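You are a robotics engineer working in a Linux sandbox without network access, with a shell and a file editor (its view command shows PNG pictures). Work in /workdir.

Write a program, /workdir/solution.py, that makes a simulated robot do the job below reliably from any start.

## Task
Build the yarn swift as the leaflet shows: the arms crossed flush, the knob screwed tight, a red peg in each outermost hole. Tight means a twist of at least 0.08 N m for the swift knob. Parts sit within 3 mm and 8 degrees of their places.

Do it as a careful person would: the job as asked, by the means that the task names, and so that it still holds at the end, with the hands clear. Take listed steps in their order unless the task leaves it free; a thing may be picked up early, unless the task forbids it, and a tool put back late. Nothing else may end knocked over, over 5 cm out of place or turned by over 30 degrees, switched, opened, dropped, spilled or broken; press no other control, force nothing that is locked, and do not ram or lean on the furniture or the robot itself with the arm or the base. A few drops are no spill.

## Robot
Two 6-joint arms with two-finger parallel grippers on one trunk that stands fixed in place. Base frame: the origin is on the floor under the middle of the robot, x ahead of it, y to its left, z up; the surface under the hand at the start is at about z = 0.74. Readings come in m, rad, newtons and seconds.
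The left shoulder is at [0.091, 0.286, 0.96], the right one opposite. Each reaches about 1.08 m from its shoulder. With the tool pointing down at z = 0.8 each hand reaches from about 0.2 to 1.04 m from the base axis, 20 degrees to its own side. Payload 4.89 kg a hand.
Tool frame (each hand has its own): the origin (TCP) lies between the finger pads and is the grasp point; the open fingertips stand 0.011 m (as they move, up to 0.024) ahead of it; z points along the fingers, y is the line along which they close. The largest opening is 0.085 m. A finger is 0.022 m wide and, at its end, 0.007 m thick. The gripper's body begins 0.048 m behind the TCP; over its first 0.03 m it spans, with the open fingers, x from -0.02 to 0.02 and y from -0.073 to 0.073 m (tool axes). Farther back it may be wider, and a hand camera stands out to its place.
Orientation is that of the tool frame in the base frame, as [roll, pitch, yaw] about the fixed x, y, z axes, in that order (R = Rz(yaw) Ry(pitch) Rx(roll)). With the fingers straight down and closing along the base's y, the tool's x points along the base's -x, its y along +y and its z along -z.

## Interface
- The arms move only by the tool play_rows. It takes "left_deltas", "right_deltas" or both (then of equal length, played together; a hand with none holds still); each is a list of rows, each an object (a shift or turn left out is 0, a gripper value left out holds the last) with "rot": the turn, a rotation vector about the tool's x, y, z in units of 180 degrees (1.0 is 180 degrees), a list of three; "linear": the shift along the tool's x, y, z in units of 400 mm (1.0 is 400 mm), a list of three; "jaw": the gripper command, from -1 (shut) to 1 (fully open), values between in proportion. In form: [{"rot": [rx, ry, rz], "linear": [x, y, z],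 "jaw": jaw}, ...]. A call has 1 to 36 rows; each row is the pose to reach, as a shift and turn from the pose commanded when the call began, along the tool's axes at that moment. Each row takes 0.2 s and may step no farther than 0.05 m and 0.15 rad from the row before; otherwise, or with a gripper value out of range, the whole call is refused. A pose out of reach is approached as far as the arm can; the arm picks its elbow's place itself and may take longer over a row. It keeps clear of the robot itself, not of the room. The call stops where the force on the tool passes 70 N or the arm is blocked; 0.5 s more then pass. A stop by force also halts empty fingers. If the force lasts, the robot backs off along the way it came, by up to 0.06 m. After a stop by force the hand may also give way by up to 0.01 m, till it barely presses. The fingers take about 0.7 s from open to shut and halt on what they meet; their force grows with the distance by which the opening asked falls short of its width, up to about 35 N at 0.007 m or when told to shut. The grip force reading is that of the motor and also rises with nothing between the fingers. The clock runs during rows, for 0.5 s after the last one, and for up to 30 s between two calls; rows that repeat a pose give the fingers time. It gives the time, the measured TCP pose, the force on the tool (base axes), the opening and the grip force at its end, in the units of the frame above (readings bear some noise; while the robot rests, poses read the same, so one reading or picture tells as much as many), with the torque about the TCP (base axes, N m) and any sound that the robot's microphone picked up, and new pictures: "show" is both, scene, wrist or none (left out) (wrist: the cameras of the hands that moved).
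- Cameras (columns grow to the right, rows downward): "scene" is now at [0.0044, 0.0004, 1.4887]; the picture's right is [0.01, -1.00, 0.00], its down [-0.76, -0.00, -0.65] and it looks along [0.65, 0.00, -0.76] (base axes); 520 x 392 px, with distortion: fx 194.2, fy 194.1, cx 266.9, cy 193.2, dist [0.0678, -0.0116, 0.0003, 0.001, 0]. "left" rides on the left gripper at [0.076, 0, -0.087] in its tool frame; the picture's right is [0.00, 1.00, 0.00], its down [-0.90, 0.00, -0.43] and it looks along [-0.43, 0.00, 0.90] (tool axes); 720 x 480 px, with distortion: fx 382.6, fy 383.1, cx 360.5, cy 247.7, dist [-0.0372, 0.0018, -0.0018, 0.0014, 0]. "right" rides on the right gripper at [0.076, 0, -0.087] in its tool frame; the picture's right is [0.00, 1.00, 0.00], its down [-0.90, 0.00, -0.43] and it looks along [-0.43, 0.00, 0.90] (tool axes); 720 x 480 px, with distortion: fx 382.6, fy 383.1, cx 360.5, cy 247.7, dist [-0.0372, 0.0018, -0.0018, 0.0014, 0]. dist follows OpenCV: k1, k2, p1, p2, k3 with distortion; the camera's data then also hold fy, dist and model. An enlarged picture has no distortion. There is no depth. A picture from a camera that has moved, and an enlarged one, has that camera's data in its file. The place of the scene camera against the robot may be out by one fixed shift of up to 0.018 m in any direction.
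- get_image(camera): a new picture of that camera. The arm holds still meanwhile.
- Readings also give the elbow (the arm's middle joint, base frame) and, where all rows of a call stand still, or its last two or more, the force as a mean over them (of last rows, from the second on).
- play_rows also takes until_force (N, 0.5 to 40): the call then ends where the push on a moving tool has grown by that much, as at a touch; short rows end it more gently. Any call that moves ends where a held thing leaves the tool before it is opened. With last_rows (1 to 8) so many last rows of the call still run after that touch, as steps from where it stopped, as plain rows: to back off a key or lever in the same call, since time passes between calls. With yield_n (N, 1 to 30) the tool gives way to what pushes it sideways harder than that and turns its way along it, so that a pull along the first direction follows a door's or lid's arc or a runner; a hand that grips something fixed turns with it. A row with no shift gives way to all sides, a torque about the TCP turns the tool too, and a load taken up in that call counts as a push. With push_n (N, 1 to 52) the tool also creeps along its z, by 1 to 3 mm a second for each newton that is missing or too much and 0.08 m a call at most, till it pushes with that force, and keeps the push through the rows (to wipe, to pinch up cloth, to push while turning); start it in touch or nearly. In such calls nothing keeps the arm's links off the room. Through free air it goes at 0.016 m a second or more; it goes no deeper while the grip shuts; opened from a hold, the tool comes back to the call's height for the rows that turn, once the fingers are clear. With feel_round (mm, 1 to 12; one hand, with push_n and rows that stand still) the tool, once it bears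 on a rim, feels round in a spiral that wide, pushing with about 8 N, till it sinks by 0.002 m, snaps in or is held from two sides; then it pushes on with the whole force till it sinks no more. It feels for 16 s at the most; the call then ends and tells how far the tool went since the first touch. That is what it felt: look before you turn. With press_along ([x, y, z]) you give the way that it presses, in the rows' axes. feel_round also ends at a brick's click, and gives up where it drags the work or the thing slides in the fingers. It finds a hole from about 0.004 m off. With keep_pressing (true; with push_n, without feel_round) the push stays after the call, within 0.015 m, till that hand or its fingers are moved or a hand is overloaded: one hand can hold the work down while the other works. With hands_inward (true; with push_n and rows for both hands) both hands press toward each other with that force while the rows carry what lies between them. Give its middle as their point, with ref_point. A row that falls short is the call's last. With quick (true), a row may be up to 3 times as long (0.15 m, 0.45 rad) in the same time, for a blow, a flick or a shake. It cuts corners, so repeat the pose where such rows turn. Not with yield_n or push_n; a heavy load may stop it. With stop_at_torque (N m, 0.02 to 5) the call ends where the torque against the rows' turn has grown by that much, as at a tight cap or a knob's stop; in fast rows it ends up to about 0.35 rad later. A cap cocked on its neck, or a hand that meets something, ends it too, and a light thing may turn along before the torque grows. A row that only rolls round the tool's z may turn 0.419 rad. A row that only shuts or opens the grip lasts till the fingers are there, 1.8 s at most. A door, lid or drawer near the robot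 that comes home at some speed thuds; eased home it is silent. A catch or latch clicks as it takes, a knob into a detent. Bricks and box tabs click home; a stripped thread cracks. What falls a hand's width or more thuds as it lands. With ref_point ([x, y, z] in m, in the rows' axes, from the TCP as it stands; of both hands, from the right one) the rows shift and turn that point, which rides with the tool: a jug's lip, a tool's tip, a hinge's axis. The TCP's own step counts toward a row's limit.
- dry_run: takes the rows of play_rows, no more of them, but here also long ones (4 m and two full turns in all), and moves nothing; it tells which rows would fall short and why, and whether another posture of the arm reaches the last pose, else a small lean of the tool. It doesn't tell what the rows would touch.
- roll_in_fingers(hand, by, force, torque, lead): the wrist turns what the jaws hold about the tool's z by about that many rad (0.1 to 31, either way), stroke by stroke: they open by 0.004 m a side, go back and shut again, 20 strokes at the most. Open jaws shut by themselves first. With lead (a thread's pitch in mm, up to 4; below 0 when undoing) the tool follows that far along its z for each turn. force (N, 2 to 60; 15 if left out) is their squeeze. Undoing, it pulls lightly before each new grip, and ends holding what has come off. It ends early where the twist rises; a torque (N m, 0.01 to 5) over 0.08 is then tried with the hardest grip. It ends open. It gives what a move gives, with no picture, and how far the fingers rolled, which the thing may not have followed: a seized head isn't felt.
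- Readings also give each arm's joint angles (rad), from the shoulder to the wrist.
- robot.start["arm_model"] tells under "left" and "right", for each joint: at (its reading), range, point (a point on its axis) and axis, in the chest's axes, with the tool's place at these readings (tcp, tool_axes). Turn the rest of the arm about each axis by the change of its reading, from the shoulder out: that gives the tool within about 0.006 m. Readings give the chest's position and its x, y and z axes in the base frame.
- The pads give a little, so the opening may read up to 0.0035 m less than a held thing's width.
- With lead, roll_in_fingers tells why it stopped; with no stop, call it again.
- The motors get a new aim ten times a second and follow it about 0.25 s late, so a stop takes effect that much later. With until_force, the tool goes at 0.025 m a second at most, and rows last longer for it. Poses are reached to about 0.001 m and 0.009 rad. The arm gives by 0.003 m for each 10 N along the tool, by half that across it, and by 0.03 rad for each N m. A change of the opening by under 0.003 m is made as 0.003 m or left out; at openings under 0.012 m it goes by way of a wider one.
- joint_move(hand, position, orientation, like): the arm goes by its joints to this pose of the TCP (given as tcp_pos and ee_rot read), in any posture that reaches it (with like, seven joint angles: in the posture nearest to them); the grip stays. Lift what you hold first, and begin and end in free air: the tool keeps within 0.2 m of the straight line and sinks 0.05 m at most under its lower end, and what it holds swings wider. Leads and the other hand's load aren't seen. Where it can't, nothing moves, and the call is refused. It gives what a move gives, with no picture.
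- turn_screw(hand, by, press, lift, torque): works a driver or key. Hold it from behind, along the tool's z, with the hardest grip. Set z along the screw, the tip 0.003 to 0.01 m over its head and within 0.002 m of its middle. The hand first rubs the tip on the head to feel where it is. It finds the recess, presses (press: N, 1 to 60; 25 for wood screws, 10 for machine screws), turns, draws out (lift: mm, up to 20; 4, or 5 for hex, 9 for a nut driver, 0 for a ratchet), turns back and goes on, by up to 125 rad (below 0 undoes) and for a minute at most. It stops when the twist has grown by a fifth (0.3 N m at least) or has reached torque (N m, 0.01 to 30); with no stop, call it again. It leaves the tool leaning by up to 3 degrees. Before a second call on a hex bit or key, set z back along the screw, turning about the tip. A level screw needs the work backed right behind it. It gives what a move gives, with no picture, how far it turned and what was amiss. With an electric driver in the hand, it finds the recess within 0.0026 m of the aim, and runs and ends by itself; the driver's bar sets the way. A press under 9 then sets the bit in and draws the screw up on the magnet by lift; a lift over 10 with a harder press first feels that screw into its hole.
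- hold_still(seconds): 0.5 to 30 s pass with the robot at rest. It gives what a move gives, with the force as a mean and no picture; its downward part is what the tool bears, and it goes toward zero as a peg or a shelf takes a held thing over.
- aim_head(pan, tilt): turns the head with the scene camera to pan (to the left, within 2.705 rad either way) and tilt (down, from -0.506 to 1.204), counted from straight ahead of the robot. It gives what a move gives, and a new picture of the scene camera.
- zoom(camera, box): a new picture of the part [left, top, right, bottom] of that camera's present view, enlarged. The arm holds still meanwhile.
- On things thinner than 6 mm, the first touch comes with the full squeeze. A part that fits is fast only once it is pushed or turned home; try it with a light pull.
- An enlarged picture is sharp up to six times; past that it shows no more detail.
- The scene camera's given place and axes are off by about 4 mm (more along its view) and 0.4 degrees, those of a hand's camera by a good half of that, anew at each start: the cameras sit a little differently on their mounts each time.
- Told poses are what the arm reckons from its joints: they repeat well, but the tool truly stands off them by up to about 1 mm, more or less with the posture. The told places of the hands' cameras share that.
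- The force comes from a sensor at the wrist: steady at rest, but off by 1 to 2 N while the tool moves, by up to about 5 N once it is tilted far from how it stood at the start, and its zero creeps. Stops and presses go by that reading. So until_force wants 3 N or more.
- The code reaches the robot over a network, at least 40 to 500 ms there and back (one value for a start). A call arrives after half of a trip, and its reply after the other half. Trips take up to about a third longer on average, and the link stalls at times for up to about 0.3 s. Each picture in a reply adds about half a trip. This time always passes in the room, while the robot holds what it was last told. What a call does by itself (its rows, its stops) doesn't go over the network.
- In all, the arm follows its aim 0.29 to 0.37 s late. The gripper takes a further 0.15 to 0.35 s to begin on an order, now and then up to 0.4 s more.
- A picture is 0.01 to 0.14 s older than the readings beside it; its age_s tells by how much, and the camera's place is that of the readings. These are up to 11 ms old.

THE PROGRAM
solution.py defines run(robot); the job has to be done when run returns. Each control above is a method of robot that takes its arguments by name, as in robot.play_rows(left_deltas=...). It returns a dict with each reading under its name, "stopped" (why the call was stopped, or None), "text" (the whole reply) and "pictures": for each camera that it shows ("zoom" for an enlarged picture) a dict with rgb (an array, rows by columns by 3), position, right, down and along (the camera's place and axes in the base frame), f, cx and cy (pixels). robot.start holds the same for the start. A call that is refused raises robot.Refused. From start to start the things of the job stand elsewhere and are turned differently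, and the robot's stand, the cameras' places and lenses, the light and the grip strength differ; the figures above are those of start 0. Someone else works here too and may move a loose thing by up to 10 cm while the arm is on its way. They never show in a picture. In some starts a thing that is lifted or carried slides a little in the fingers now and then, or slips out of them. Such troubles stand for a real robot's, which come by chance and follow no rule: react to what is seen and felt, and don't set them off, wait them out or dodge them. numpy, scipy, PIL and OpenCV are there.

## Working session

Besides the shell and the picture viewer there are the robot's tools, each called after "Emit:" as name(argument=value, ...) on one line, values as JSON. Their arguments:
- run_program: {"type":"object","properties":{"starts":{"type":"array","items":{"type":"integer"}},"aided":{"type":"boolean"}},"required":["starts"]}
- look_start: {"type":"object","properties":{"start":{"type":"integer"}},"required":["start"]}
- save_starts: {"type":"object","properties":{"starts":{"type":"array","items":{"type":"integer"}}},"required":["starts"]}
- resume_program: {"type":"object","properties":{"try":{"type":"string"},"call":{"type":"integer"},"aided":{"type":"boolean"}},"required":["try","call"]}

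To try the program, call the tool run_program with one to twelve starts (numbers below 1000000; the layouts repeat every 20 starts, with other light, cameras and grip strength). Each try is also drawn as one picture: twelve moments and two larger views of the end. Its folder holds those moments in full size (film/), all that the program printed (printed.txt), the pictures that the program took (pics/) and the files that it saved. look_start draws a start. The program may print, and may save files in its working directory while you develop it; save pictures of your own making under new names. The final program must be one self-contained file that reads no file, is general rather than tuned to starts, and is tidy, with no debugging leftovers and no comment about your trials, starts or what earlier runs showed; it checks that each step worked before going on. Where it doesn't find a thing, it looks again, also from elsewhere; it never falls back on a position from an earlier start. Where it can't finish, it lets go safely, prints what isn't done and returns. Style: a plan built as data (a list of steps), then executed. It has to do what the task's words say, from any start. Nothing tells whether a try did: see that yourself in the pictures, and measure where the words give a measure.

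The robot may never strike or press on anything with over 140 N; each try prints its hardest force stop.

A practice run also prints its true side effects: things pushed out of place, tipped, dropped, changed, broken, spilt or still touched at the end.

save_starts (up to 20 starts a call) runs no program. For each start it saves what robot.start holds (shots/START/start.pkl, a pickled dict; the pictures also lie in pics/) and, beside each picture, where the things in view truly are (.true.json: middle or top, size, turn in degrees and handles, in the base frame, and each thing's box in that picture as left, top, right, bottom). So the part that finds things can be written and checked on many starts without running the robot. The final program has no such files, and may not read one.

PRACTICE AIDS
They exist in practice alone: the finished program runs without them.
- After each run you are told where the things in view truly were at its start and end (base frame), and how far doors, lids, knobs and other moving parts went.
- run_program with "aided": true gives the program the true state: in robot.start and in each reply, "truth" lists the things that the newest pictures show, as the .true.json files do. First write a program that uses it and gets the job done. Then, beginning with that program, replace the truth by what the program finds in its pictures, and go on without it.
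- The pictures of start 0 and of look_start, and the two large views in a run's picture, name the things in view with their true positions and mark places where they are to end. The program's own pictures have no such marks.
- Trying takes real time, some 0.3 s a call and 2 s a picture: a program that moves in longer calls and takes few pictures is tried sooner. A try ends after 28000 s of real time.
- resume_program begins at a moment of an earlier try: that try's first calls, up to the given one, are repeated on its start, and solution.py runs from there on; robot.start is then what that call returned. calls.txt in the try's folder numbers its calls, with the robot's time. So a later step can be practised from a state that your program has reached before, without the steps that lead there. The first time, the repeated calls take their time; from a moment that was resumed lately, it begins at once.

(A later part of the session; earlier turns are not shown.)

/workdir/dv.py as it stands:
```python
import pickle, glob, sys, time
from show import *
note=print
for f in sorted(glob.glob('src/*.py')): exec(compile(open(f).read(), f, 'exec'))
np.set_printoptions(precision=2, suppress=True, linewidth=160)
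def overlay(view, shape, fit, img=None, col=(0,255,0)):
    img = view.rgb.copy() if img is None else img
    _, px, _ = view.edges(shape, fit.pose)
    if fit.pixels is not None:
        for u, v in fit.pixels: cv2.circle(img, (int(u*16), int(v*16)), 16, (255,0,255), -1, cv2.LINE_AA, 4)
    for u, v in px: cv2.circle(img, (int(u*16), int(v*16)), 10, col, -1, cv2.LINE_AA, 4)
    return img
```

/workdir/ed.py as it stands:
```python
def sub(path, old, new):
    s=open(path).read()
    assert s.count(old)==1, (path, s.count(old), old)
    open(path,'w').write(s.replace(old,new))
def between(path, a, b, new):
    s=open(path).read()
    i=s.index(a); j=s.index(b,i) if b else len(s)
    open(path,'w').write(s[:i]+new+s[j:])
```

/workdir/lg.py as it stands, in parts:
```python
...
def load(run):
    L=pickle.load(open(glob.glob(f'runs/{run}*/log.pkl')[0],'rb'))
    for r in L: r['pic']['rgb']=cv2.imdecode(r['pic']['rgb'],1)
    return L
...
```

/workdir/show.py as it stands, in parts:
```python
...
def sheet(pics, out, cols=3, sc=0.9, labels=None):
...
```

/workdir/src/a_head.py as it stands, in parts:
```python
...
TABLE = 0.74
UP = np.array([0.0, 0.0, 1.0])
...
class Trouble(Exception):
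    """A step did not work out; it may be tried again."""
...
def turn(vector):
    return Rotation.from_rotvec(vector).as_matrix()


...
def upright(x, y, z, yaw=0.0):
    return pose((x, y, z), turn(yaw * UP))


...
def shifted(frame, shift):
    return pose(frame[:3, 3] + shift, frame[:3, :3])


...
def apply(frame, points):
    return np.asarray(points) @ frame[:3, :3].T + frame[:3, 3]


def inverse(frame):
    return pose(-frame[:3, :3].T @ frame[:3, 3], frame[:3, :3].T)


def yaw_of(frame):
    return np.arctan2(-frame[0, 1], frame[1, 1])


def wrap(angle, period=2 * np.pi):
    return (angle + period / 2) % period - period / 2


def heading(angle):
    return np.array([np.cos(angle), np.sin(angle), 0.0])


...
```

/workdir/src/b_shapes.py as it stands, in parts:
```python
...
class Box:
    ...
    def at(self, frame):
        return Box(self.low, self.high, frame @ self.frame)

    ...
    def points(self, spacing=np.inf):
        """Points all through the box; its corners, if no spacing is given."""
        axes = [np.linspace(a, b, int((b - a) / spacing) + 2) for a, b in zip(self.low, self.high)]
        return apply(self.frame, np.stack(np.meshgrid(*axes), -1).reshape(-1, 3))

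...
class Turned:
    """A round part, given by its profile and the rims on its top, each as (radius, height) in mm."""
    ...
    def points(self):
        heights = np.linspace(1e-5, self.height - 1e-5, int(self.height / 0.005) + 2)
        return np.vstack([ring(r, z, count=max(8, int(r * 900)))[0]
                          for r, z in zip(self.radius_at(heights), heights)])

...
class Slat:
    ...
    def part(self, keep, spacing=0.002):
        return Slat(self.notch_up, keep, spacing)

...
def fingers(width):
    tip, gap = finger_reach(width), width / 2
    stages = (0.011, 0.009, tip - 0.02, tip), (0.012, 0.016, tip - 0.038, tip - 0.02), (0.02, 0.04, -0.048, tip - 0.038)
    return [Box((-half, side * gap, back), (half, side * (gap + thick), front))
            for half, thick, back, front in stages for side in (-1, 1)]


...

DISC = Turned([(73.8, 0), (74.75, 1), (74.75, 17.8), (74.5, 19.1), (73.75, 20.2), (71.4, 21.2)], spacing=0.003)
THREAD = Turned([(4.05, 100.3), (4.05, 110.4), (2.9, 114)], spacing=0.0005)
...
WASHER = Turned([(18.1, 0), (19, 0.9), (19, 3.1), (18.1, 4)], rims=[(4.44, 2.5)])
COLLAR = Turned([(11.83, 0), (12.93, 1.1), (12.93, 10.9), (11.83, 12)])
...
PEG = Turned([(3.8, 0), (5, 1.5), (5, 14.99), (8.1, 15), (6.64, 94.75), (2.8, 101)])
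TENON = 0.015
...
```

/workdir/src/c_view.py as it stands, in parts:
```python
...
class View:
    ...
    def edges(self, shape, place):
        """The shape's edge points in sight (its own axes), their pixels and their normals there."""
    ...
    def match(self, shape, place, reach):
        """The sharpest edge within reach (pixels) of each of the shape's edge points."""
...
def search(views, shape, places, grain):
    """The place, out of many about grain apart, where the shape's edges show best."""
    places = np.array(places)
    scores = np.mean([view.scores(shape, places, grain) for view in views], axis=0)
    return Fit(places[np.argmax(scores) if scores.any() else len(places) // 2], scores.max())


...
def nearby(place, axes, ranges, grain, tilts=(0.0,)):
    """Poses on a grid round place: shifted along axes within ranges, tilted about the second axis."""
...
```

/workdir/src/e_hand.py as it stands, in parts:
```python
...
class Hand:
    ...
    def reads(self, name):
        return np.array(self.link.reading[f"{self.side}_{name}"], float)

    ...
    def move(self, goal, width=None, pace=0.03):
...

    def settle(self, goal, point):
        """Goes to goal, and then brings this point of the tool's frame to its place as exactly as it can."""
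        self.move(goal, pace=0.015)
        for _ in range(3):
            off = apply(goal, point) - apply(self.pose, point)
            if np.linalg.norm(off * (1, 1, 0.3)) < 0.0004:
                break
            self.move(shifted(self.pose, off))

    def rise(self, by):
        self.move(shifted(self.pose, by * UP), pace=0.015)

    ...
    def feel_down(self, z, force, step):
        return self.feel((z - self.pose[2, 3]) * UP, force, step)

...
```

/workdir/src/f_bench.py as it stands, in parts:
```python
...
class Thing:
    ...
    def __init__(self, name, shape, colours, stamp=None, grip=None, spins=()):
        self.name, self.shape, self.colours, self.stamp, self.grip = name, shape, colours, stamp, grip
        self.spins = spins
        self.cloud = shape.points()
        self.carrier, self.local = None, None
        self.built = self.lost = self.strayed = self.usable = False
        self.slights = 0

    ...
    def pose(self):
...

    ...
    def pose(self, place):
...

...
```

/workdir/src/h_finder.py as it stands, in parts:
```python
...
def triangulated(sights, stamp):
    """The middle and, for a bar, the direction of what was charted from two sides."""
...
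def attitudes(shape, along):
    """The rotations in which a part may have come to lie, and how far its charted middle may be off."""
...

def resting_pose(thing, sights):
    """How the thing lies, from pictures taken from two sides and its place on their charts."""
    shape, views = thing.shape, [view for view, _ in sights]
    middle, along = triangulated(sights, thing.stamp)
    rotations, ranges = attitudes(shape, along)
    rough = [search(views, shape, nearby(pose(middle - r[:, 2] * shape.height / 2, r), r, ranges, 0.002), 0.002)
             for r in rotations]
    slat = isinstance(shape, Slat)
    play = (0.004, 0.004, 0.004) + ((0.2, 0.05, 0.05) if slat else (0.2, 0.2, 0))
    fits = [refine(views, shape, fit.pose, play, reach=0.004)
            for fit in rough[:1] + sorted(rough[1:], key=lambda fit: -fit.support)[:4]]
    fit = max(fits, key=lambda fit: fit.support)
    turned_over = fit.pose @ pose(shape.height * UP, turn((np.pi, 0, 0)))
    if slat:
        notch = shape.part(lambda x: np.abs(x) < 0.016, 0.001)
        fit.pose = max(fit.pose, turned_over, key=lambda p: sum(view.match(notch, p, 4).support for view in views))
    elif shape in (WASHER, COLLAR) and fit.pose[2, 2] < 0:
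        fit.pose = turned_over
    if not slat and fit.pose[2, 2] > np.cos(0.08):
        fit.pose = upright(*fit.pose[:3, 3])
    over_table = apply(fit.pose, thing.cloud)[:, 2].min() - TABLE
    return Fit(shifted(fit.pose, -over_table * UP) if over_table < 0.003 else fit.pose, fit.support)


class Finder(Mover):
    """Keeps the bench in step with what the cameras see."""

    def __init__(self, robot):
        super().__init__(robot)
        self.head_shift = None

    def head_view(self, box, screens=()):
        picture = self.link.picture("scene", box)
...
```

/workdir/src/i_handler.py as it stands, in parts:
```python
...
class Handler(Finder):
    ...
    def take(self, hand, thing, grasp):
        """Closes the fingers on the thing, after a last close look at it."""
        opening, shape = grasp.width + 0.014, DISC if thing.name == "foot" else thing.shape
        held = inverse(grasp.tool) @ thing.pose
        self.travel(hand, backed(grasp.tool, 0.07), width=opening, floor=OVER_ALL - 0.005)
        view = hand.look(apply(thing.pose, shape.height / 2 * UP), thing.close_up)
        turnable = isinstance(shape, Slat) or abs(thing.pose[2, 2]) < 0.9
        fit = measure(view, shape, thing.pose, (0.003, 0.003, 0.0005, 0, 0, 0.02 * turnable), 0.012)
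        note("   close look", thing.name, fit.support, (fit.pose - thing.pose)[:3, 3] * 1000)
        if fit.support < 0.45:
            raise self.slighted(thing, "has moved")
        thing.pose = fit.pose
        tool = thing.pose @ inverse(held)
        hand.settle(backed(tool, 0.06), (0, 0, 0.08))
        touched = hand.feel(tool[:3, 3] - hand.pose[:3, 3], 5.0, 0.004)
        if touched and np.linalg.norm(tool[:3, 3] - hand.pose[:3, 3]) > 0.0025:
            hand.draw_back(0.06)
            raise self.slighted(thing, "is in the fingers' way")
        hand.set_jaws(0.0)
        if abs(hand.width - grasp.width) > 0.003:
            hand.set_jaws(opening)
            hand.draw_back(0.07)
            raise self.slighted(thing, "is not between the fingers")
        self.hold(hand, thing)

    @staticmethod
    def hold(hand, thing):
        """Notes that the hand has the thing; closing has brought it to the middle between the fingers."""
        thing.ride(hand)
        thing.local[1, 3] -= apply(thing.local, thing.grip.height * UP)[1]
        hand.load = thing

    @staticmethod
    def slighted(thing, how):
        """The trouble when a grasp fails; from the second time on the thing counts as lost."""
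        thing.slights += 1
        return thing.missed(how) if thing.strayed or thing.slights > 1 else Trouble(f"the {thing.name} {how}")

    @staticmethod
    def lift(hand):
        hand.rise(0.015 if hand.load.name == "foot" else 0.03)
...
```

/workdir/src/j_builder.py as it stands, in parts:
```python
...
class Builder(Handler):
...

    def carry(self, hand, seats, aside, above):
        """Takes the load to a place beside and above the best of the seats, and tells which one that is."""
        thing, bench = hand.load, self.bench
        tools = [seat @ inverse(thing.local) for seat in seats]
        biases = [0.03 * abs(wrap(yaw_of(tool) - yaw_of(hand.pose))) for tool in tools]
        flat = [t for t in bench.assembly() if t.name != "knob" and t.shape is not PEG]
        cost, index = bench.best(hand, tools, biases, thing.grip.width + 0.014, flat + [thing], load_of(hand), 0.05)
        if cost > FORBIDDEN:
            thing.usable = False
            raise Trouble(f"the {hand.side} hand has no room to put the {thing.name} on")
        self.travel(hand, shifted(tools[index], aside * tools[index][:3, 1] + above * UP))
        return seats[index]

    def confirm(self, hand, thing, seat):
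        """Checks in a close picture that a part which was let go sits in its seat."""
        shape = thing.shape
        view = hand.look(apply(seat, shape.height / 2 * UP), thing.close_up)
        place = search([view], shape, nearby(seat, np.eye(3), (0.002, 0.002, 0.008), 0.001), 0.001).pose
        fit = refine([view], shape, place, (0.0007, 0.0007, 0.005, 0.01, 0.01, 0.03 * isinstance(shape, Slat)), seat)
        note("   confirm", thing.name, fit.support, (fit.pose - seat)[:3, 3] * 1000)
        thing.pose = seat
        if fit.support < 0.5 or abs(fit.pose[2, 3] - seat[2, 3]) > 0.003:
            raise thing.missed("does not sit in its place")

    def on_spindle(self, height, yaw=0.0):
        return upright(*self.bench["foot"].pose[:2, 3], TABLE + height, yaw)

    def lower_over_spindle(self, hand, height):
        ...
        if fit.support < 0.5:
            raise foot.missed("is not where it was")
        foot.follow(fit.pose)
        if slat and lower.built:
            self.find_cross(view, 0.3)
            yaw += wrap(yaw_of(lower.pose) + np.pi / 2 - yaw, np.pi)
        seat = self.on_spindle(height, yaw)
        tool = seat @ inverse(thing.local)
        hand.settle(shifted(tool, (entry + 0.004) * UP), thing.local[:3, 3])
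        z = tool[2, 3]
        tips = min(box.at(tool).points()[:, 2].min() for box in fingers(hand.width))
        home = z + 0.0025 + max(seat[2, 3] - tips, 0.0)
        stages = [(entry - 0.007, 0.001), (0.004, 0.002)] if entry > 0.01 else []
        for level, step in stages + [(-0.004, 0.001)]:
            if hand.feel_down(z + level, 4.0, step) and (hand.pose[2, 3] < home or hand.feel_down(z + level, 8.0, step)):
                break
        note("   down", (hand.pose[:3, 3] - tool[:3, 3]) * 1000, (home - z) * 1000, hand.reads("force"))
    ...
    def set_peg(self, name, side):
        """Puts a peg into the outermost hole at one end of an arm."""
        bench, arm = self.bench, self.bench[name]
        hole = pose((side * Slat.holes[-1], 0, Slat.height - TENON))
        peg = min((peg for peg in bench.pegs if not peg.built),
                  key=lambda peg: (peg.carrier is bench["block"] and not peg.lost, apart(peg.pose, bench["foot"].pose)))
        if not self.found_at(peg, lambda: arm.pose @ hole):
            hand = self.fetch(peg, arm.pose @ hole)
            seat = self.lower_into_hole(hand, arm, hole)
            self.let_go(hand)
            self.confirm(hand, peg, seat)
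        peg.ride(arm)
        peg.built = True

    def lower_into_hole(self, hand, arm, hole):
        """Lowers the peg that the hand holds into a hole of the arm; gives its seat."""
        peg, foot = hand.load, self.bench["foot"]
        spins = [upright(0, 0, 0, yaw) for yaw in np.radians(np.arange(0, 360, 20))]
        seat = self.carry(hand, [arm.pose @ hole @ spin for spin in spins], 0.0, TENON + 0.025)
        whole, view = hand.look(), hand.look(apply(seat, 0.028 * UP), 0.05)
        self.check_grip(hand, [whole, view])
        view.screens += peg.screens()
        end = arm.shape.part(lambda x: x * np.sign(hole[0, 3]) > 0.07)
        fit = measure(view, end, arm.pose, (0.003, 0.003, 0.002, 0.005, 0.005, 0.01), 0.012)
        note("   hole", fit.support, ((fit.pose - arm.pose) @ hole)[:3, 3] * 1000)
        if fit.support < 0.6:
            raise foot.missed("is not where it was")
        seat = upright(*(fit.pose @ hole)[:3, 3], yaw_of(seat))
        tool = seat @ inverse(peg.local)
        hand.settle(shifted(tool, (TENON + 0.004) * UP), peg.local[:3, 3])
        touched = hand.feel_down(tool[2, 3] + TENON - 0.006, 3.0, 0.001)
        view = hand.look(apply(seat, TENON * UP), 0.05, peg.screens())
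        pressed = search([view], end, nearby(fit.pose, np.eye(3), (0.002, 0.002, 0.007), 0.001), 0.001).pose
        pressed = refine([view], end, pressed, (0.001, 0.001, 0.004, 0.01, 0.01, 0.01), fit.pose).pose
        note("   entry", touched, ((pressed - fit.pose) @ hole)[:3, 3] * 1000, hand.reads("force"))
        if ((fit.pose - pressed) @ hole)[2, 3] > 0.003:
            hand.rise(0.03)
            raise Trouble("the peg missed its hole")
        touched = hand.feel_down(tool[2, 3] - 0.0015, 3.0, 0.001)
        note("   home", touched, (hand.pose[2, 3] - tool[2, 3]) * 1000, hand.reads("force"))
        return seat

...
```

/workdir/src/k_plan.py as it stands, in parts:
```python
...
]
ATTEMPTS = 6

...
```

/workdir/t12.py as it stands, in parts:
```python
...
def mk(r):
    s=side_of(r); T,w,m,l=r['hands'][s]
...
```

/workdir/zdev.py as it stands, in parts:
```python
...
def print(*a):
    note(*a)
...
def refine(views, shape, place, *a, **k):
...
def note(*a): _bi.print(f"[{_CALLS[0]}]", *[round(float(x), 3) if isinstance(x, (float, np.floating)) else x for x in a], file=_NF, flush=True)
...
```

```bash
cd /workdir && cat > e1.py <<'EOF'
from ed import *
sub('src/b_shapes.py',"DISC = Turned([(73.8, 0), (74.75, 1), (74.75, 17.8), (74.5, 19.1), (73.75, 20.2), (71.4, 21.2)], spacing=0.003)",
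 "DISC = Turned([(74.1, 0), (75.05, 1), (75.05, 17.8), (74.8, 19.1), (74.05, 20.2), (71.7, 21.2)], spacing=0.003)")
between('src/e_hand.py','    def settle(','    def rise(','''    def settle(self, goal, point):
        """Goes to goal, and brings this point of the tool's frame as near its place as the arm's steps allow."""
        self.move(goal, pace=0.015)
        for near_enough in (0.0004, 0.0005, 0.0006, 0.0007, 0.0008):
            off = apply(goal, point) - apply(self.pose, point)
            if np.linalg.norm(off * (1, 1, 0.2)) < near_enough:
                break
            self.move(shifted(self.pose, off))

''')
sub('src/i_handler.py',"(0.003, 0.003, 0.0005, 0, 0, 0.02 * turnable)","(0.003, 0.003, 0, 0, 0, 0.02 * turnable)")
between('src/h_finder.py','def resting_pose(','class Finder(','''def laid_flat(thing, place):
    """The place, levelled and put on the table, if the thing is close to standing or lying flat there."""
    faces = place[:3, 1:3] if isinstance(thing.shape, Slat) else place[:3, 2:3]
    face = faces[:, np.argmax(np.abs(faces[2]))]
    if abs(face[2]) > np.cos(0.2):
        middle = apply(place, thing.shape.height / 2 * UP)
        rotation = turn(np.cross(face * np.sign(face[2]), UP)) @ place[:3, :3]
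        place = pose(middle - rotation[:, 2] * thing.shape.height / 2, rotation)
    over_table = apply(place, thing.cloud)[:, 2].min() - TABLE
    return shifted(place, -over_table * UP) if over_table < 0.004 else place


def resting_pose(thing, sights):
    """How the thing lies, from pictures taken from two sides and its place on their charts."""
    shape, views = thing.shape, [view for view, _ in sights]
    middle, along = triangulated(sights, thing.stamp)
    rotations, ranges = attitudes(shape, along)
    rough = [search(views, shape, nearby(pose(middle - r[:, 2] * shape.height / 2, r), r, ranges, 0.002), 0.002)
             for r in rotations]
    slat = isinstance(shape, Slat)
    play = (0.004, 0.004, 0.004) + ((0.2, 0.05, 0.05) if slat else (0.2, 0.2, 0))
    fits = [refine(views, shape, fit.pose, play, reach=0.004)
            for fit in rough[:1] + sorted(rough[1:], key=lambda fit: -fit.support)[:4]]
    fit = max(fits, key=lambda fit: fit.support)
    turned_over = fit.pose @ pose(shape.height * UP, turn((np.pi, 0, 0)))
    if slat:
        notch = shape.part(lambda x: np.abs(x) < 0.016, 0.001)
        fit.pose = max(fit.pose, turned_over, key=lambda p: sum(view.match(notch, p, 4).support for view in views))
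    elif shape in (WASHER, COLLAR) and fit.pose[2, 2] < 0:
        fit.pose = turned_over
    flat = refine(views, shape, laid_flat(thing, fit.pose), (0.002, 0.002, 0, 0, 0, 0.02), axes=np.eye(3))
    note("   flat", fit.support, fit.pose[:3, 2], flat.support, (flat.pose - fit.pose)[:3, 3] * 1000)
    return flat if flat.support > fit.support - 0.15 else fit


''')
s=open('src/j_builder.py').read()
sub('src/j_builder.py','''    def carry(self, hand, seats, aside, above):
        """Takes the load to a place beside and above the best of the seats, and tells which one that is."""
        thing, bench = hand.load, self.bench
        tools = [seat @ inverse(thing.local) for seat in seats]
        biases = [0.03 * abs(wrap(yaw_of(tool) - yaw_of(hand.pose))) for tool in tools]
''','''    def carry(self, hand, seats, aside, above, crosswise=np.zeros(3)):
        """Takes the load to a place beside and above the best of the seats, and tells which one that is.

        The camera measures best across its view, so it is to look at right angles to crosswise if it can.
        """
        thing, bench = hand.load, self.bench
        tools = [seat @ inverse(thing.local) for seat in seats]
        biases = [0.03 * abs(wrap(yaw_of(tool) - yaw_of(hand.pose))) + (tool[:3, 0] @ crosswise) ** 2 for tool in tools]
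''')
sub('src/j_builder.py',"for spin in spins], 0.0, TENON + 0.025)","for spin in spins], 0.0, TENON + 0.025, arm.pose[:3, 0])")
between('src/j_builder.py','        hand.settle(shifted(tool, (entry + 0.004) * UP)','        return seat\n\n    def thread_on','''        self.aim(hand, shifted(tool, (entry + 0.004) * UP))
        z = tool[2, 3]
        tips = min(box.at(tool).points()[:, 2].min() for box in fingers(hand.width))
        home = z + 0.0025 + max(seat[2, 3] - tips, 0.0)
        stopped = hand.feel_down(z + max(entry - 0.014, -0.004), 4.0, 0.001)
        if not stopped and entry > 0.01:
            stopped = hand.feel_down(z + 0.004, 4.0, 0.002) or hand.feel_down(z - 0.004, 4.0, 0.001)
            if stopped and hand.pose[2, 3] > home:
                hand.feel_down(z - 0.004, 6.0, 0.001)
        note("   down", (hand.pose[:3, 3] - tool[:3, 3]) * 1000, (home - z) * 1000, hand.reads("force"))
        if hand.pose[2, 3] > home:
            thing.misses += 1
            hand.move(shifted(tool, (entry + 0.02) * UP), pace=0.01)
            raise Trouble(f"the {thing.name} did not slide home")
''')
sub('src/j_builder.py','''    def on_spindle(self''','''    @staticmethod
    def aim(hand, tool):
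        """Brings the load exactly over its place; after two misses there, a little to one side or another."""
        thing = hand.load
        aside = 0.001 * (thing.misses > 1) * heading(2.1 * thing.misses)
        hand.settle(shifted(tool, aside), thing.local[:3, 3])

    def on_spindle(self''')
sub('src/j_builder.py',"hand.settle(shifted(tool, (TENON + 0.004) * UP), peg.local[:3, 3])","self.aim(hand, shifted(tool, (TENON + 0.004) * UP))")
sub('src/j_builder.py','''            hand.rise(0.03)
            raise Trouble("the peg missed''','''            peg.misses += 1
            hand.rise(0.03)
            raise Trouble("the peg missed''')
sub('src/j_builder.py',"    def confirm(self, hand, thing, seat):","    @staticmethod\n    def confirm(hand, thing, seat, within=0.003):")
sub('src/j_builder.py',"abs(fit.pose[2, 3] - seat[2, 3]) > 0.003:","abs(fit.pose[2, 3] - seat[2, 3]) > within:")
sub('src/j_builder.py',"self.confirm(hand, peg, seat)","self.confirm(hand, peg, seat, 0.006)")
sub('src/f_bench.py',"self.slights = 0","self.slights = self.misses = 0")
sub('src/k_plan.py',"ATTEMPTS = 6","ATTEMPTS = 8")
EOF
python e1.py && ./mk.sh
```

```text
1828 solution.py
```

Emit:
run_program(starts=[26,29,32,33,34,37,38,46], aided=true)

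```text
start 26: the program ran to its end; ended at 738 s after 278 calls; force stops 0; side effects: none; picture: runs/021_start26/film.png
truly, at the start (base frame, m): 
truly, at the end (base frame, m): swift foot middle [0.564, 0.1, 0.797], turned 60.0 degrees; white glide washer middle [0.565, 0.1, 0.812], turned -90.0 degrees; swift arm middle [0.565, 0.099, 0.822], turned 89.0 degrees; swift arm middle [0.565, 0.099, 0.822], turned -1.0 degrees; red swift peg middle [0.735, 0.097, 0.865], turned 118.0 degrees; red swift peg middle [0.395, 0.102, 0.865], turned 119.0 degrees; red swift peg middle [0.562, -0.071, 0.865], turned 150.0 degrees; red swift peg middle [0.567, 0.269, 0.865], turned -151.0 degrees; brass collar middle [0.565, 0.1, 0.836], turned 51.0 degrees; swift knob middle [0.564, 0.1, 0.86], turned -65.0 degrees
[112]    SLID upper arm 0.859 [-0.237 -0.338  3.905]
[138] put on the collar: the collar did not slide home
[278] t 738.2 cpu 32.732

start 29: the program ran to its end; ended at 731 s after 301 calls; force stops 0; side effects: none; picture: runs/021_start29/film.png
truly, at the start (base frame, m): 
truly, at the end (base frame, m): swift foot middle [0.565, 0.009, 0.797], turned -16.0 degrees; swift arm middle [0.566, 0.009, 0.822], turned -142.0 degrees; swift arm middle [0.566, 0.009, 0.822], turned -52.0 degrees; red swift peg middle [0.671, -0.125, 0.865], turned -112.0 degrees; red swift peg middle [0.461, 0.143, 0.865], turned -123.0 degrees; red swift peg middle [0.432, -0.097, 0.865], turned -70.0 degrees; red swift peg middle [0.699, 0.114, 0.865], turned -63.0 degrees; brass collar middle [0.566, 0.01, 0.836], turned 42.0 degrees; swift knob middle [0.565, 0.009, 0.86], turned 65.0 degrees
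[84]    STOP play_rows stopped in row 4 (left hand): the held thing left the tool; the commanded pose is now the measured one
[84] put on the arm with its notch up: the lower arm slipped out of the fingers
[92]    located lower arm 0.907 [ 0.409 -0.01   0.74 ] [-0. -0.  1.]
[105]    SLID lower arm 0.881 [-1.736  0.677  1.437]
[259] set the third peg: the peg missed its hole
[301] t 730.9 cpu 35.87

start 32: the program ran to its end; ended at 712 s after 261 calls; force stops 0; side effects: none; picture: runs/021_start32/film.png
truly, at the start (base frame, m): 
truly, at the end (base frame, m): swift foot middle [0.6, 0.004, 0.797], turned 85.0 degrees; swift arm middle [0.6, 0.004, 0.822], turned -129.0 degrees; swift arm middle [0.6, 0.004, 0.822], turned 141.0 degrees; red swift peg middle [0.468, 0.111, 0.865], turned 23.0 degrees; red swift peg middle [0.732, -0.103, 0.865], turned 17.0 degrees; red swift peg middle [0.708, 0.136, 0.865], turned -71.0 degrees; red swift peg middle [0.493, -0.127, 0.865], turned 172.0 degrees; brass collar middle [0.6, 0.004, 0.836], turned 13.0 degrees; swift knob middle [0.6, 0.004, 0.86], turned -21.0 degrees
[261] t 712.3 cpu 29.545

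start 33: the program ran to its end; ended at 820 s after 299 calls; force stops 0; side effects: none; picture: runs/021_start33/film.png
truly, at the start (base frame, m): 
truly, at the end (base frame, m): swift foot middle [0.55, 0.114, 0.797], turned 34.0 degrees; swift arm middle [0.55, 0.114, 0.822], turned 1.0 degrees; swift arm middle [0.551, 0.115, 0.822], turned 90.0 degrees; red swift peg middle [0.55, 0.284, 0.865], turned -149.0 degrees; red swift peg middle [0.552, -0.056, 0.865], turned -149.0 degrees; red swift peg middle [0.72, 0.116, 0.865], turned 121.0 degrees; red swift peg middle [0.38, 0.112, 0.865], turned 121.0 degrees; brass collar middle [0.551, 0.114, 0.836], turned 31.0 degrees; swift knob middle [0.55, 0.114, 0.86], turned -109.0 degrees
[251] set the third peg: the peg missed its hole
[283] set the fourth peg: the peg missed its hole
[299] t 819.5 cpu 32.311

start 34: the program ran to its end; ended at 771 s after 307 calls; force stops 0; side effects: none; picture: runs/021_start34/film.png
truly, at the start (base frame, m): 
truly, at the end (base frame, m): swift foot middle [0.656, 0.086, 0.797], turned -91.0 degrees; swift arm middle [0.657, 0.085, 0.822], turned -153.0 degrees; swift arm middle [0.657, 0.085, 0.822], turned -63.0 degrees; red swift peg middle [0.733, -0.067, 0.865], turned -124.0 degrees; red swift peg middle [0.581, 0.237, 0.865], turned -123.0 degrees; red swift peg middle [0.809, 0.162, 0.865], turned 146.0 degrees; red swift peg middle [0.505, 0.009, 0.865], turned -92.0 degrees; brass collar middle [0.656, 0.085, 0.836], turned -42.0 degrees; swift knob middle [0.656, 0.086, 0.86], turned -4.0 degrees
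[44]    STOP play_rows stopped in row 6 (left hand): the held thing left the tool; the commanded pose is now the measured one
[44] stand the foot where the arms have room: the foot slipped out of the fingers
[82] put the washer on the spindle: the washer did not slide home
[217] set the first peg: the peg missed its hole
[307] t 771.0 cpu 37.577

start 37: the program ran to its end; ended at 873 s after 326 calls; force stops 0; side effects: sw peg1 is still touched; picture: runs/021_start37/film.png
truly, at the start (base frame, m): 
truly, at the end (base frame, m): swift foot middle [0.641, 0.024, 0.797], turned 123.0 degrees; swift arm middle [0.642, 0.024, 0.822], turned 21.0 degrees; swift arm middle [0.642, 0.024, 0.822], turned -68.0 degrees; red swift peg middle [0.623, 0.359, 0.799], turned -72.0 degrees; red swift peg middle [0.585, 0.186, 0.903], turned -6.0 degrees; red swift peg middle [0.8, 0.086, 0.865], turned -97.0 degrees; red swift peg middle [0.484, -0.038, 0.865], turned -97.0 degrees; brass collar middle [0.642, 0.024, 0.836], turned 42.0 degrees; swift knob middle [0.641, 0.024, 0.86], turned -142.0 degrees; peg block middle [0.646, 0.287, 0.752], turned -72.0 degrees; swift leaflet middle [0.972, 0.042, 0.873], turned -87.0 degrees
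[72] put the washer on the spindle: the washer did not slide home
[250]    SLID third peg 0.922 [-4.464  0.271 -1.047]
[254] set the third peg: the peg missed its hole
[264] set the third peg: the peg missed its hole
[274] set the third peg: the peg missed its hole
[284] set the third peg: the peg missed its hole
[293] set the third peg: the peg missed its hole
[304] set the third peg: the peg missed its hole
[315] set the third peg: the peg missed its hole
[326] set the third peg: the peg missed its hole
[326] take the hands clear: the left hand has no room to put the third peg down
[326] take the hands clear: the left hand has no room to put the third peg down
[326] take the hands clear: the left hand has no room to put the third peg down
[326] take the hands clear: the left hand has no room to put the third peg down
[326] take the hands clear: the left hand has no room to put the third peg down
[326] take the hands clear: the left hand has no room to put the third peg down
[326] take the hands clear: the left hand has no room to put the third peg down
[326] take the hands clear: the left hand has no room to put the third peg down
[326] not done: set the third peg; set the fourth peg
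[326] t 872.3 cpu 74.461

start 38: the program ran to its end; ended at 805 s after 308 calls; force stops 0; side effects: none; picture: runs/021_start38/film.png
truly, at the start (base frame, m): 
truly, at the end (base frame, m): swift foot middle [0.593, 0.009, 0.797], turned -31.0 degrees; swift arm middle [0.593, 0.009, 0.822], turned 142.0 degrees; swift arm middle [0.593, 0.009, 0.822], turned 52.0 degrees; red swift peg middle [0.587, 0.358, 0.799], turned -62.0 degrees; red swift peg middle [0.611, 0.313, 0.799], turned -62.0 degrees; red swift peg middle [0.677, -0.127, 0.748], turned 26.0 degrees; red swift peg middle [0.459, 0.114, 0.864], turned 50.0 degrees; brass collar middle [0.593, 0.009, 0.836], turned 134.0 degrees; swift knob middle [0.593, 0.009, 0.86], turned -175.0 degrees
[49] put the washer on the spindle: the washer did not slide home
[174]    SLID first peg 0.918 [-5.301  0.452  1.813]
[185] set the first peg: the first peg does not sit in its place
[191]    located first peg 0.812 [0.451 0.095 0.75 ] [ 0.577  0.816 -0.03 ]
[231]    SLID second peg 0.882 [-3.998  0.752  0.613]
[237] set the second peg: the peg missed its hole
[246] set the second peg: the peg missed its hole
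[255] set the second peg: the peg missed its hole
[266] set the second peg: the peg missed its hole
[275] set the second peg: the peg missed its hole
[287] set the second peg: the peg missed its hole
[292]    SLID second peg 0.822 [-1.708  0.292  3.274]
[300] set the second peg: the second peg does not sit in its place
[307]    located second peg 0.79 [ 0.699 -0.174  0.749] [-0.43   0.902 -0.03 ]
[307] set the second peg: the second peg lies where no hand can grip it
[308] not done: set the second peg; set the third peg; set the fourth peg
[308] t 805.1 cpu 39.462

start 46: the program ran to its end; ended at 824 s after 293 calls; force stops 0; side effects: none; picture: runs/021_start46/film.png
truly, at the start (base frame, m): 
truly, at the end (base frame, m): swift foot middle [0.564, 0.1, 0.797], turned 60.0 degrees; white glide washer middle [0.565, 0.1, 0.812], turned -91.0 degrees; swift arm middle [0.565, 0.099, 0.822], turned 88.0 degrees; swift arm middle [0.565, 0.099, 0.822], turned -1.0 degrees; red swift peg middle [0.735, 0.095, 0.865], turned 118.0 degrees; red swift peg middle [0.395, 0.103, 0.865], turned 118.0 degrees; red swift peg middle [0.559, -0.071, 0.865], turned 149.0 degrees; red swift peg middle [0.57, 0.269, 0.866], turned -151.0 degrees; brass collar middle [0.565, 0.099, 0.836], turned 51.0 degrees; swift knob middle [0.564, 0.1, 0.86], turned -67.0 degrees
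[70] put the washer on the spindle: the washer did not slide home
[205] set the first peg: the peg missed its hole
[293] t 824.2 cpu 33.737
```

```bash
cd /workdir && for s in 34 37 38 46; do echo == $s; grep -E "washer|thread|down " runs/021_start$s/notes.txt | grep -v -E "done|grasp" | head -12 | cut -c1-130 | awk '/confirm washer/{print;exit}{print}'; done; echo; awk -F'[][]' '$2>=240 && $2<=265' runs/021_start37/notes.txt | cut -c1-140
```

```text
== 34
[69]    close look washer 0.986 [-1.472  0.251  0.   ]
[78]    in hand washer 0.94 [ 0.539  0.092 -0.353] [ 1.068 -4.263 -0.001]
[78]    in hand washer 0.93 [ 0.497  0.101 -0.291] [ 1.002 -7.724  0.002]
[78]    in hand washer 0.92 [ 0.456  0.091 -0.227] [  5.364 -10.28    0.015]
[78]    thread 0.938 [0.236 0.856 0.   ]
[81]    down [ 0.313  0.389 42.355] 4.134 [-0.6 -0.1 -0.1]
[82] put the washer on the spindle: the washer did not slide home
[84]    in hand washer 0.89 [ 0.025 -0.372 -0.109] [ 1.166 -2.028  0.003]
[84]    in hand washer 0.88 [-0.031 -0.376 -0.032] [ 1.108 -4.522  0.005]
[84]    in hand washer 0.87 [-0.145 -0.395  0.147] [ 5.539 -8.55   0.042]
[84]    thread 0.958 [ 0.004 -0.289  0.   ]
[88]    down [0.095 0.124 1.865] 4.298 [-0.4 -0.4  0.9]
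== 37
[54]    close look washer 0.946 [-0.724  1.195  0.   ]
[64]    in hand washer 0.86 [ 0.226 -0.159 -0.56 ] [-0.221 -5.132  0.005]
[64]    in hand washer 0.86 [ 0.193 -0.158 -0.522] [-0.225 -8.256  0.001]
[64]    in hand washer 0.87 [-0.013 -0.151 -0.221] [ -0.806 -15.615  -0.009]
[64]    thread 0.785 [-1.288 -0.125  0.   ]
[71]    down [ 0.529  0.293 42.864] 4.351 [ 0.  -0.3  1. ]
[72] put the washer on the spindle: the washer did not slide home
[74]    in hand washer 0.9 [-0.083  0.087  0.048] [-0.317 -1.37  -0.001]
[74]    in hand washer 0.9 [-0.131  0.095  0.117] [-0.302 -3.184 -0.002]
[74]    in hand washer 0.9 [-0.343  0.094  0.429] [-1.684 -9.916 -0.02 ]
[74]    thread 0.933 [0.035 0.334 0.   ]
[79]    down [-0.082  0.052  1.215] 4.327 [ 0.6 -0.4  0.6]
== 38
[37]    close look washer 0.986 [0.823 1.239 0.   ]
[45]    in hand washer 0.91 [ 0.228 -0.431 -0.374] [-0.176 -5.577  0.002]
[45]    in hand washer 0.9 [ 0.098 -0.457 -0.226] [  0.261 -13.294   0.005]
[45]    in hand washer 0.86 [-0.3   -0.481  0.327] [  2.025 -27.873   0.041]
[45]    thread 0.923 [-0.021 -0.1    0.   ]
[48]    down [ 0.069 -0.234 42.782] 4.054 [0.  0.1 1. ]
[49] put the washer on the spindle: the washer did not slide home
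[51]    in hand washer 0.92 [0.551 0.255 0.106] [-0.242 -4.13  -0.001]
[51]    in hand washer 0.89 [0.354 0.246 0.38 ] [ -0.091 -12.076   0.   ]
[51]    in hand washer 0.89 [0.163 0.252 0.646] [  0.165 -20.556   0.004]
[51]    thread 0.933 [-0.436  0.042  0.   ]
[56]    down [-0.064  0.577  2.088] 4.011 [-0.1  0.   0.9]
== 46
[56]    close look washer 1.0 [-1.145 -0.294  0.   ]
[65]    in hand washer 0.88 [ 0.559 -0.335 -0.364] [-1.935 -4.869 -0.001]
[65]    in hand washer 0.88 [ 0.486 -0.35  -0.244] [ -2.027 -10.487  -0.01 ]
[65]    in hand washer 0.89 [ 0.32  -0.377  0.012] [-11.422 -17.266  -0.083]
[65]    thread 0.99 [-1.736  0.279  0.   ]
[69]    down [ 0.072  0.283 42.068] 3.329 [-0.2 -0.3  0. ]
[70] put the washer on the spindle: the washer did not slide home
[72]    in hand washer 0.89 [ 0.274  0.162 -0.027] [-1.562 -3.065 -0.005]
[72]    in hand washer 0.9 [0.159 0.15  0.138] [-1.575 -7.362 -0.012]
[72]    in hand washer 0.89 [-0.004  0.17   0.386] [ -9.151 -12.786  -0.104]
[72]    thread 0.933 [-0.016  0.051  0.   ]
[76]    down [-0.07  -0.109  0.899] 3.436 [ 0.3 -0.9  0.4]

[240]    close look third peg 0.83 [-0.327 -1.436  0.   ]
[250]    in hand third peg 0.8 [-0.809  0.192 -0.467] [ 0.926 -1.515 -0.004]
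[250]    in hand third peg 0.8 [-0.049  0.234 -2.305] [ 2.647 -4.763  0.002]
[250]    in hand third peg 0.92 [-4.464  0.271 -1.047] [   1.802 -219.378    0.166]
[250]    SLID third peg 0.922 [-4.464  0.271 -1.047]
[250]    hole 0.981 [0.639 0.647 0.058]
[253]    entry False [-0.034 -0.076 -4.565] [-1.  -1.4  0.6]
[254] set the third peg: the peg missed its hole
[259]    in hand third peg 0.88 [-0.041  0.274  0.02 ] [0.12  1.893 0.034]
[259]    in hand third peg 0.9 [-0.345  0.257  0.66 ] [ 0.053 -0.116  0.012]
[259]    in hand third peg 0.9 [-1.242  0.229  2.026] [  0.976 -15.908   0.223]
[259]    hole 0.987 [ 0.791  0.597 -0.186]
[263]    entry False [-0.65  -0.134 -4.337] [-1.2 -1.   1.1]
[264] set the third peg: the peg missed its hole
```

```bash
cd /workdir && python lg.py 021_start37 240 263
```

```text
(no output)
```

View /workdir/pics/a.png

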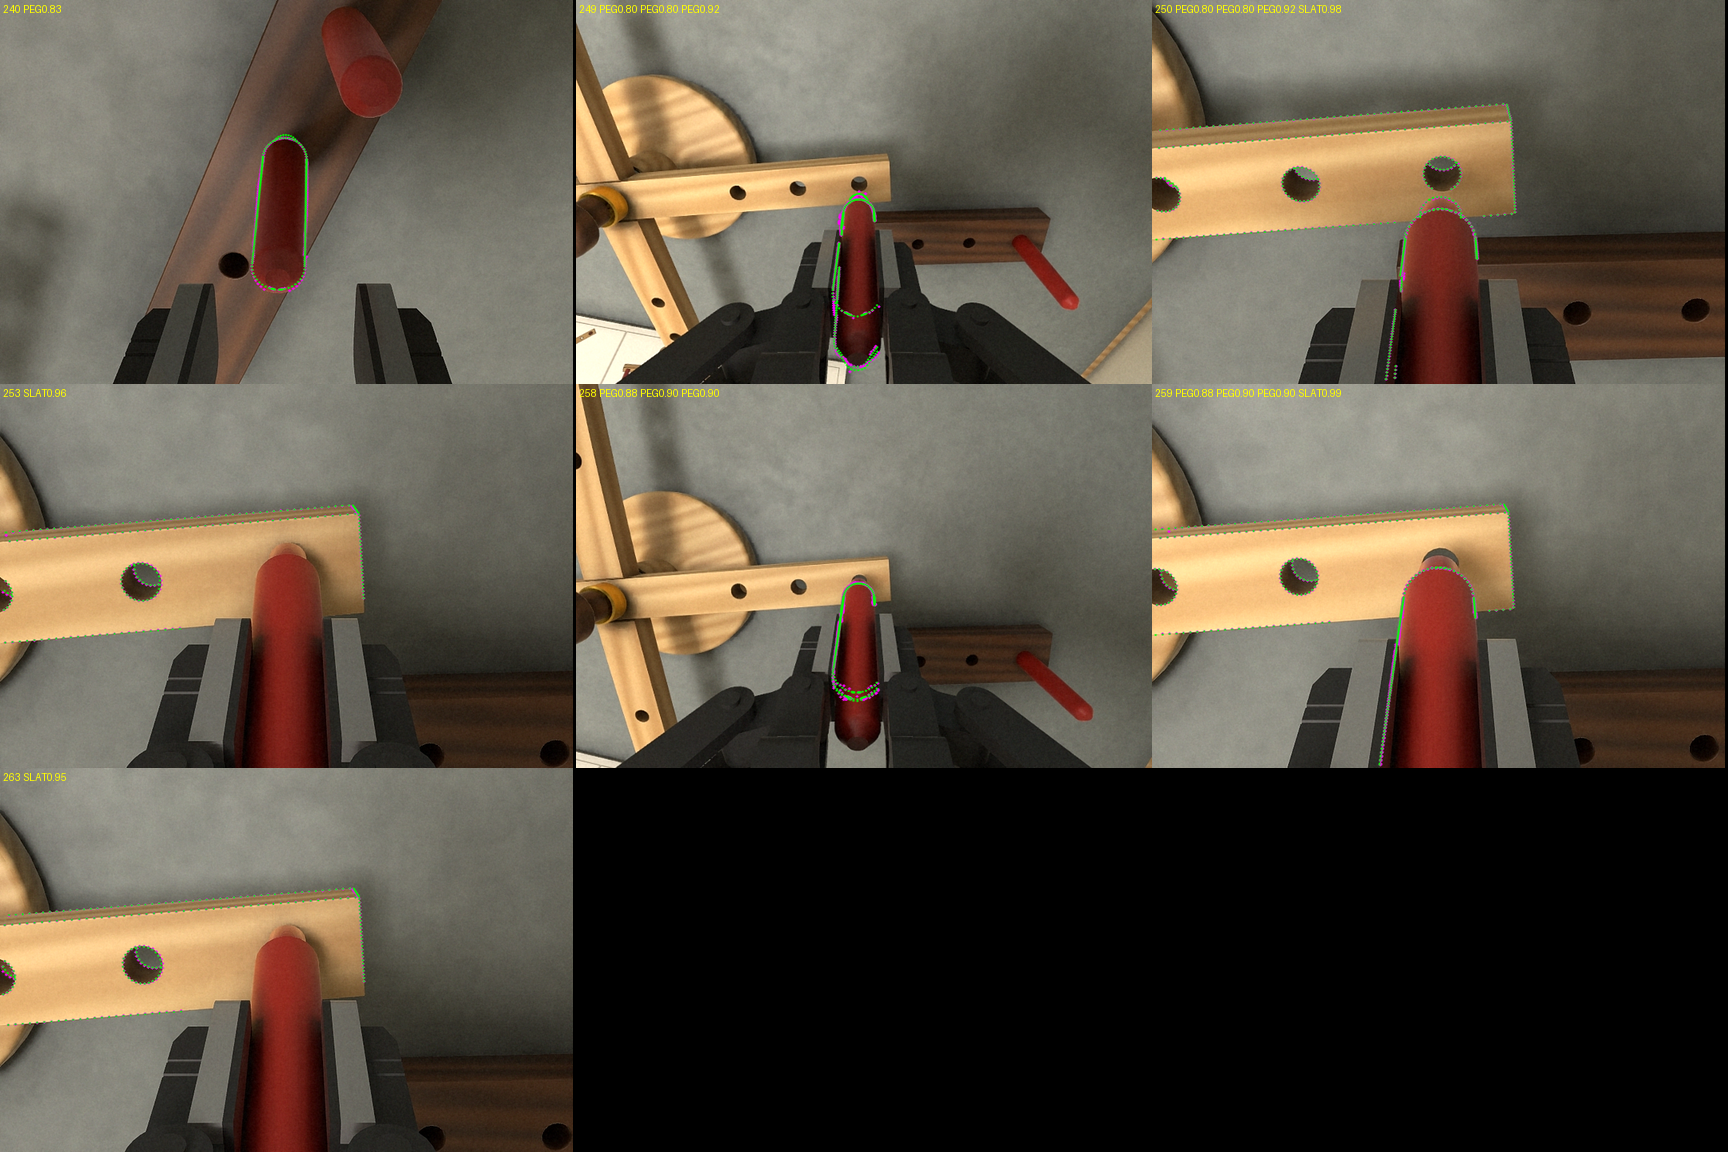

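```bash
cd /workdir && cat > t15.py <<'EOF'
from t12 import *
rows=[]
for d in sorted(glob.glob('runs/018*')+glob.glob('runs/021*')):
    L=load(d[5:])
    for i,r in enumerate(L):
        if not r['hands'] or len(r['fits'])!=1 or r['fits'][0]['name']!='SLAT': continue
        v,s,T,w,l=mk(r)
        if not l or 'peg' not in l[0]: continue
        a=L[i-1]['fits'][-1]['pose']; b=r['fits'][0]['pose']; tip=(T@l[1])[:3,3]
        loc=apply(inverse(a),tip); sg=np.sign(loc[0]); h=np.array([sg*.17,0,.016])
        dz=(apply(b,h)-apply(a,h))[2]*1000; mv=(apply(inverse(a),apply(b,h))-h)*1000
        rows.append((sg*loc[0]*1000-170,loc[1]*1000,dz,mv[0]*sg,mv[1],abs(T[:3,0]@a[:3,0]),np.sign(T[:3,1]@a[:3,0]*sg),l[1][0,2]*1000,d[-2:],r['call']))
for x in sorted(rows):
    if abs(x[7])<60: print(' '.join(f'{y:+.2f}' if not isinstance(y,(str,int)) else str(y) for y in x), 'MISS' if x[2]<-3 else '')
EOF
python t15.py
```

```text
-0.52 -0.02 -4.54 +0.12 +0.17 +0.07 +1.00 +0.83 29 258 MISS
-0.50 +0.15 +0.20 -0.21 +0.35 +0.07 +1.00 +7.17 32 209 
-0.33 -0.42 -3.61 -0.17 -0.25 +0.08 -1.00 +4.13 33 250 MISS
-0.27 +0.40 -3.55 +0.13 +0.03 +0.08 +1.00 -4.27 33 282 MISS
-0.23 +0.34 -0.15 -0.06 -0.02 +0.07 -1.00 +2.03 32 182 
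-0.21 +0.36 +0.05 -0.08 -0.42 +0.07 +1.00 +1.60 37 230 
-0.18 +0.34 -5.84 -0.01 -0.09 +0.90 +1.00 -2.77 25 194 MISS
-0.15 -0.37 -4.36 -0.25 -0.15 +0.08 +1.00 -6.08 46 204 MISS
-0.15 -0.27 +0.08 +0.02 +0.08 +0.07 -1.00 +2.32 32 233 
-0.14 +0.02 +0.01 -0.34 -0.35 +0.90 +1.00 -3.83 25 203 
-0.12 -0.51 -0.12 -0.07 -0.34 +0.27 +1.00 +0.09 25 250 
-0.11 +0.42 +0.13 -0.10 +0.71 +0.08 +1.00 -4.20 34 274 
-0.11 -0.16 +0.23 -0.11 +0.02 +0.07 +1.00 -1.12 29 205 
-0.11 +0.41 -0.01 -0.23 +0.33 +0.07 +1.00 -3.45 33 294 
-0.07 +0.54 -0.05 +0.17 +0.24 +0.99 +1.00 -1.84 41 274 
-0.05 -0.21 -1.16 +0.08 -0.41 +0.99 -1.00 -1.92 25 228 
-0.03 -0.42 -0.25 +0.10 -0.10 +0.09 +1.00 -5.70 46 214 
-0.00 -0.75 -4.99 +0.13 -0.57 +0.09 -1.00 +12.00 34 216 MISS
+0.01 +0.33 -5.30 +0.17 +0.08 +0.99 +1.00 -3.43 41 265 MISS
+0.03 -0.14 -0.01 +0.19 +0.01 +0.08 +1.00 +0.44 29 268 
+0.03 +0.47 -0.17 +0.29 +0.01 +0.07 -1.00 -2.65 33 199 
+0.07 -0.41 +0.63 -0.18 -0.24 +0.07 +1.00 +5.30 32 256 
+0.08 -0.34 +0.20 +0.03 -0.21 +0.99 -1.00 +0.71 41 243 
+0.09 -0.17 +0.52 -0.09 +0.16 +0.08 +1.00 -5.99 33 222 
+0.09 -0.48 +0.46 -0.09 +0.08 +0.08 +1.00 -2.03 46 287 
+0.10 -0.66 -0.30 -0.15 -1.03 +0.43 -1.00 -0.82 41 330 
+0.10 -0.64 +0.10 +0.18 -0.69 +0.27 -1.00 -0.18 25 276 
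+0.19 +0.57 -0.05 +0.03 -0.05 +0.07 -1.00 +0.69 46 261 
+0.22 +0.30 -0.21 -0.38 +0.29 +0.06 +1.00 +5.90 26 272 
+0.22 +0.21 +0.33 +0.15 +0.28 +0.06 -1.00 -8.47 46 237 
+0.23 +0.21 -0.25 -0.07 +0.51 +0.08 +1.00 -2.64 34 252 
+0.24 -0.65 -0.23 -0.21 -0.50 +0.28 +1.00 -1.13 41 302 
+0.28 -0.06 -0.30 -0.19 -0.10 +0.07 -1.00 +0.22 34 301 
+0.30 -0.19 -1.03 +0.12 +0.35 +0.08 -1.00 +1.75 29 295 
+0.33 +0.23 +0.20 -0.00 +0.18 +0.07 -1.00 +3.65 26 249 
+0.35 +0.35 -0.10 +0.22 -0.10 +0.07 -1.00 +5.87 26 226 
+0.35 -0.11 -0.37 -0.18 -0.38 +0.07 -1.00 +3.90 33 260 
+0.44 -0.13 +0.24 +0.42 -0.05 +0.08 -1.00 +11.93 34 227 
+0.46 +0.72 -0.06 +0.09 +0.71 +0.08 -1.00 -8.19 37 207 
+0.50 -0.11 +0.03 +0.14 -0.09 +0.07 +1.00 +6.20 26 201 
+0.52 +0.52 -0.90 +0.17 -0.40 +0.07 -1.00 +1.32 29 229 
```

```bash
cd /workdir && cat > t16.py <<'EOF'
from t12 import *
V=[]
for run in ['021_start26','021_start29','021_start32','021_start33','021_start34','021_start46']:
    L=load(run)
    for r in L:
        if not r['fits'] or r['fits'][0]['name']!='PEG': continue
        v,s,T,w,l=mk(r); f=r['fits'][0]
        if l: V.append(('handW' if r['pic'].get('dist') is not None else 'handz',v,T@l[1],T))
        else:
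            zn=min((.749,.815),key=lambda z:abs(z-f['pose'][2,3])); V.append(('block' if zn<.8 else 'seat',v,upright(*f['pose'][:2,3],zn),T))
pickle.dump([(k,v.rgb,p) for k,v,p,T in V][:1],open('/tmp/x.pkl','wb'))
ims=[]
for kind in('block','seat','handW','handz'):
    for k,v,p,T in [x for x in V if x[0]==kind][2::11][:2]:
        f=refine([v],PEG,p,(.002,.002,0,.01,.01,0),axes=np.eye(3))
        px=v.edges(PEG,f.pose)[1]; c=((px.min(0)+px.max(0))/2).astype(int); h=int(max((px.max(0)-px.min(0)).max()/2+10,60))
        g=np.clip(255*(v.rgb/255.)**.6,0,255).astype('u1')
        sc=480/(2*h); M=np.array([[sc,0,150-sc*c[0]],[0,sc,240-sc*c[1]]]); im=cv2.warpAffine(g,M,(300,480),flags=cv2.INTER_CUBIC)
        for u,w in (px@M[:,:2].T+M[:,2])[::2]: cv2.circle(im,(int(u*16),int(w*16)),10,(0,255,0),-1,cv2.LINE_AA,4)
        ims.append(im)
sheet(ims,'pics/a.png',cols=4,sc=1.2)
EOF
python t16.py
```

```text
(no output)
```

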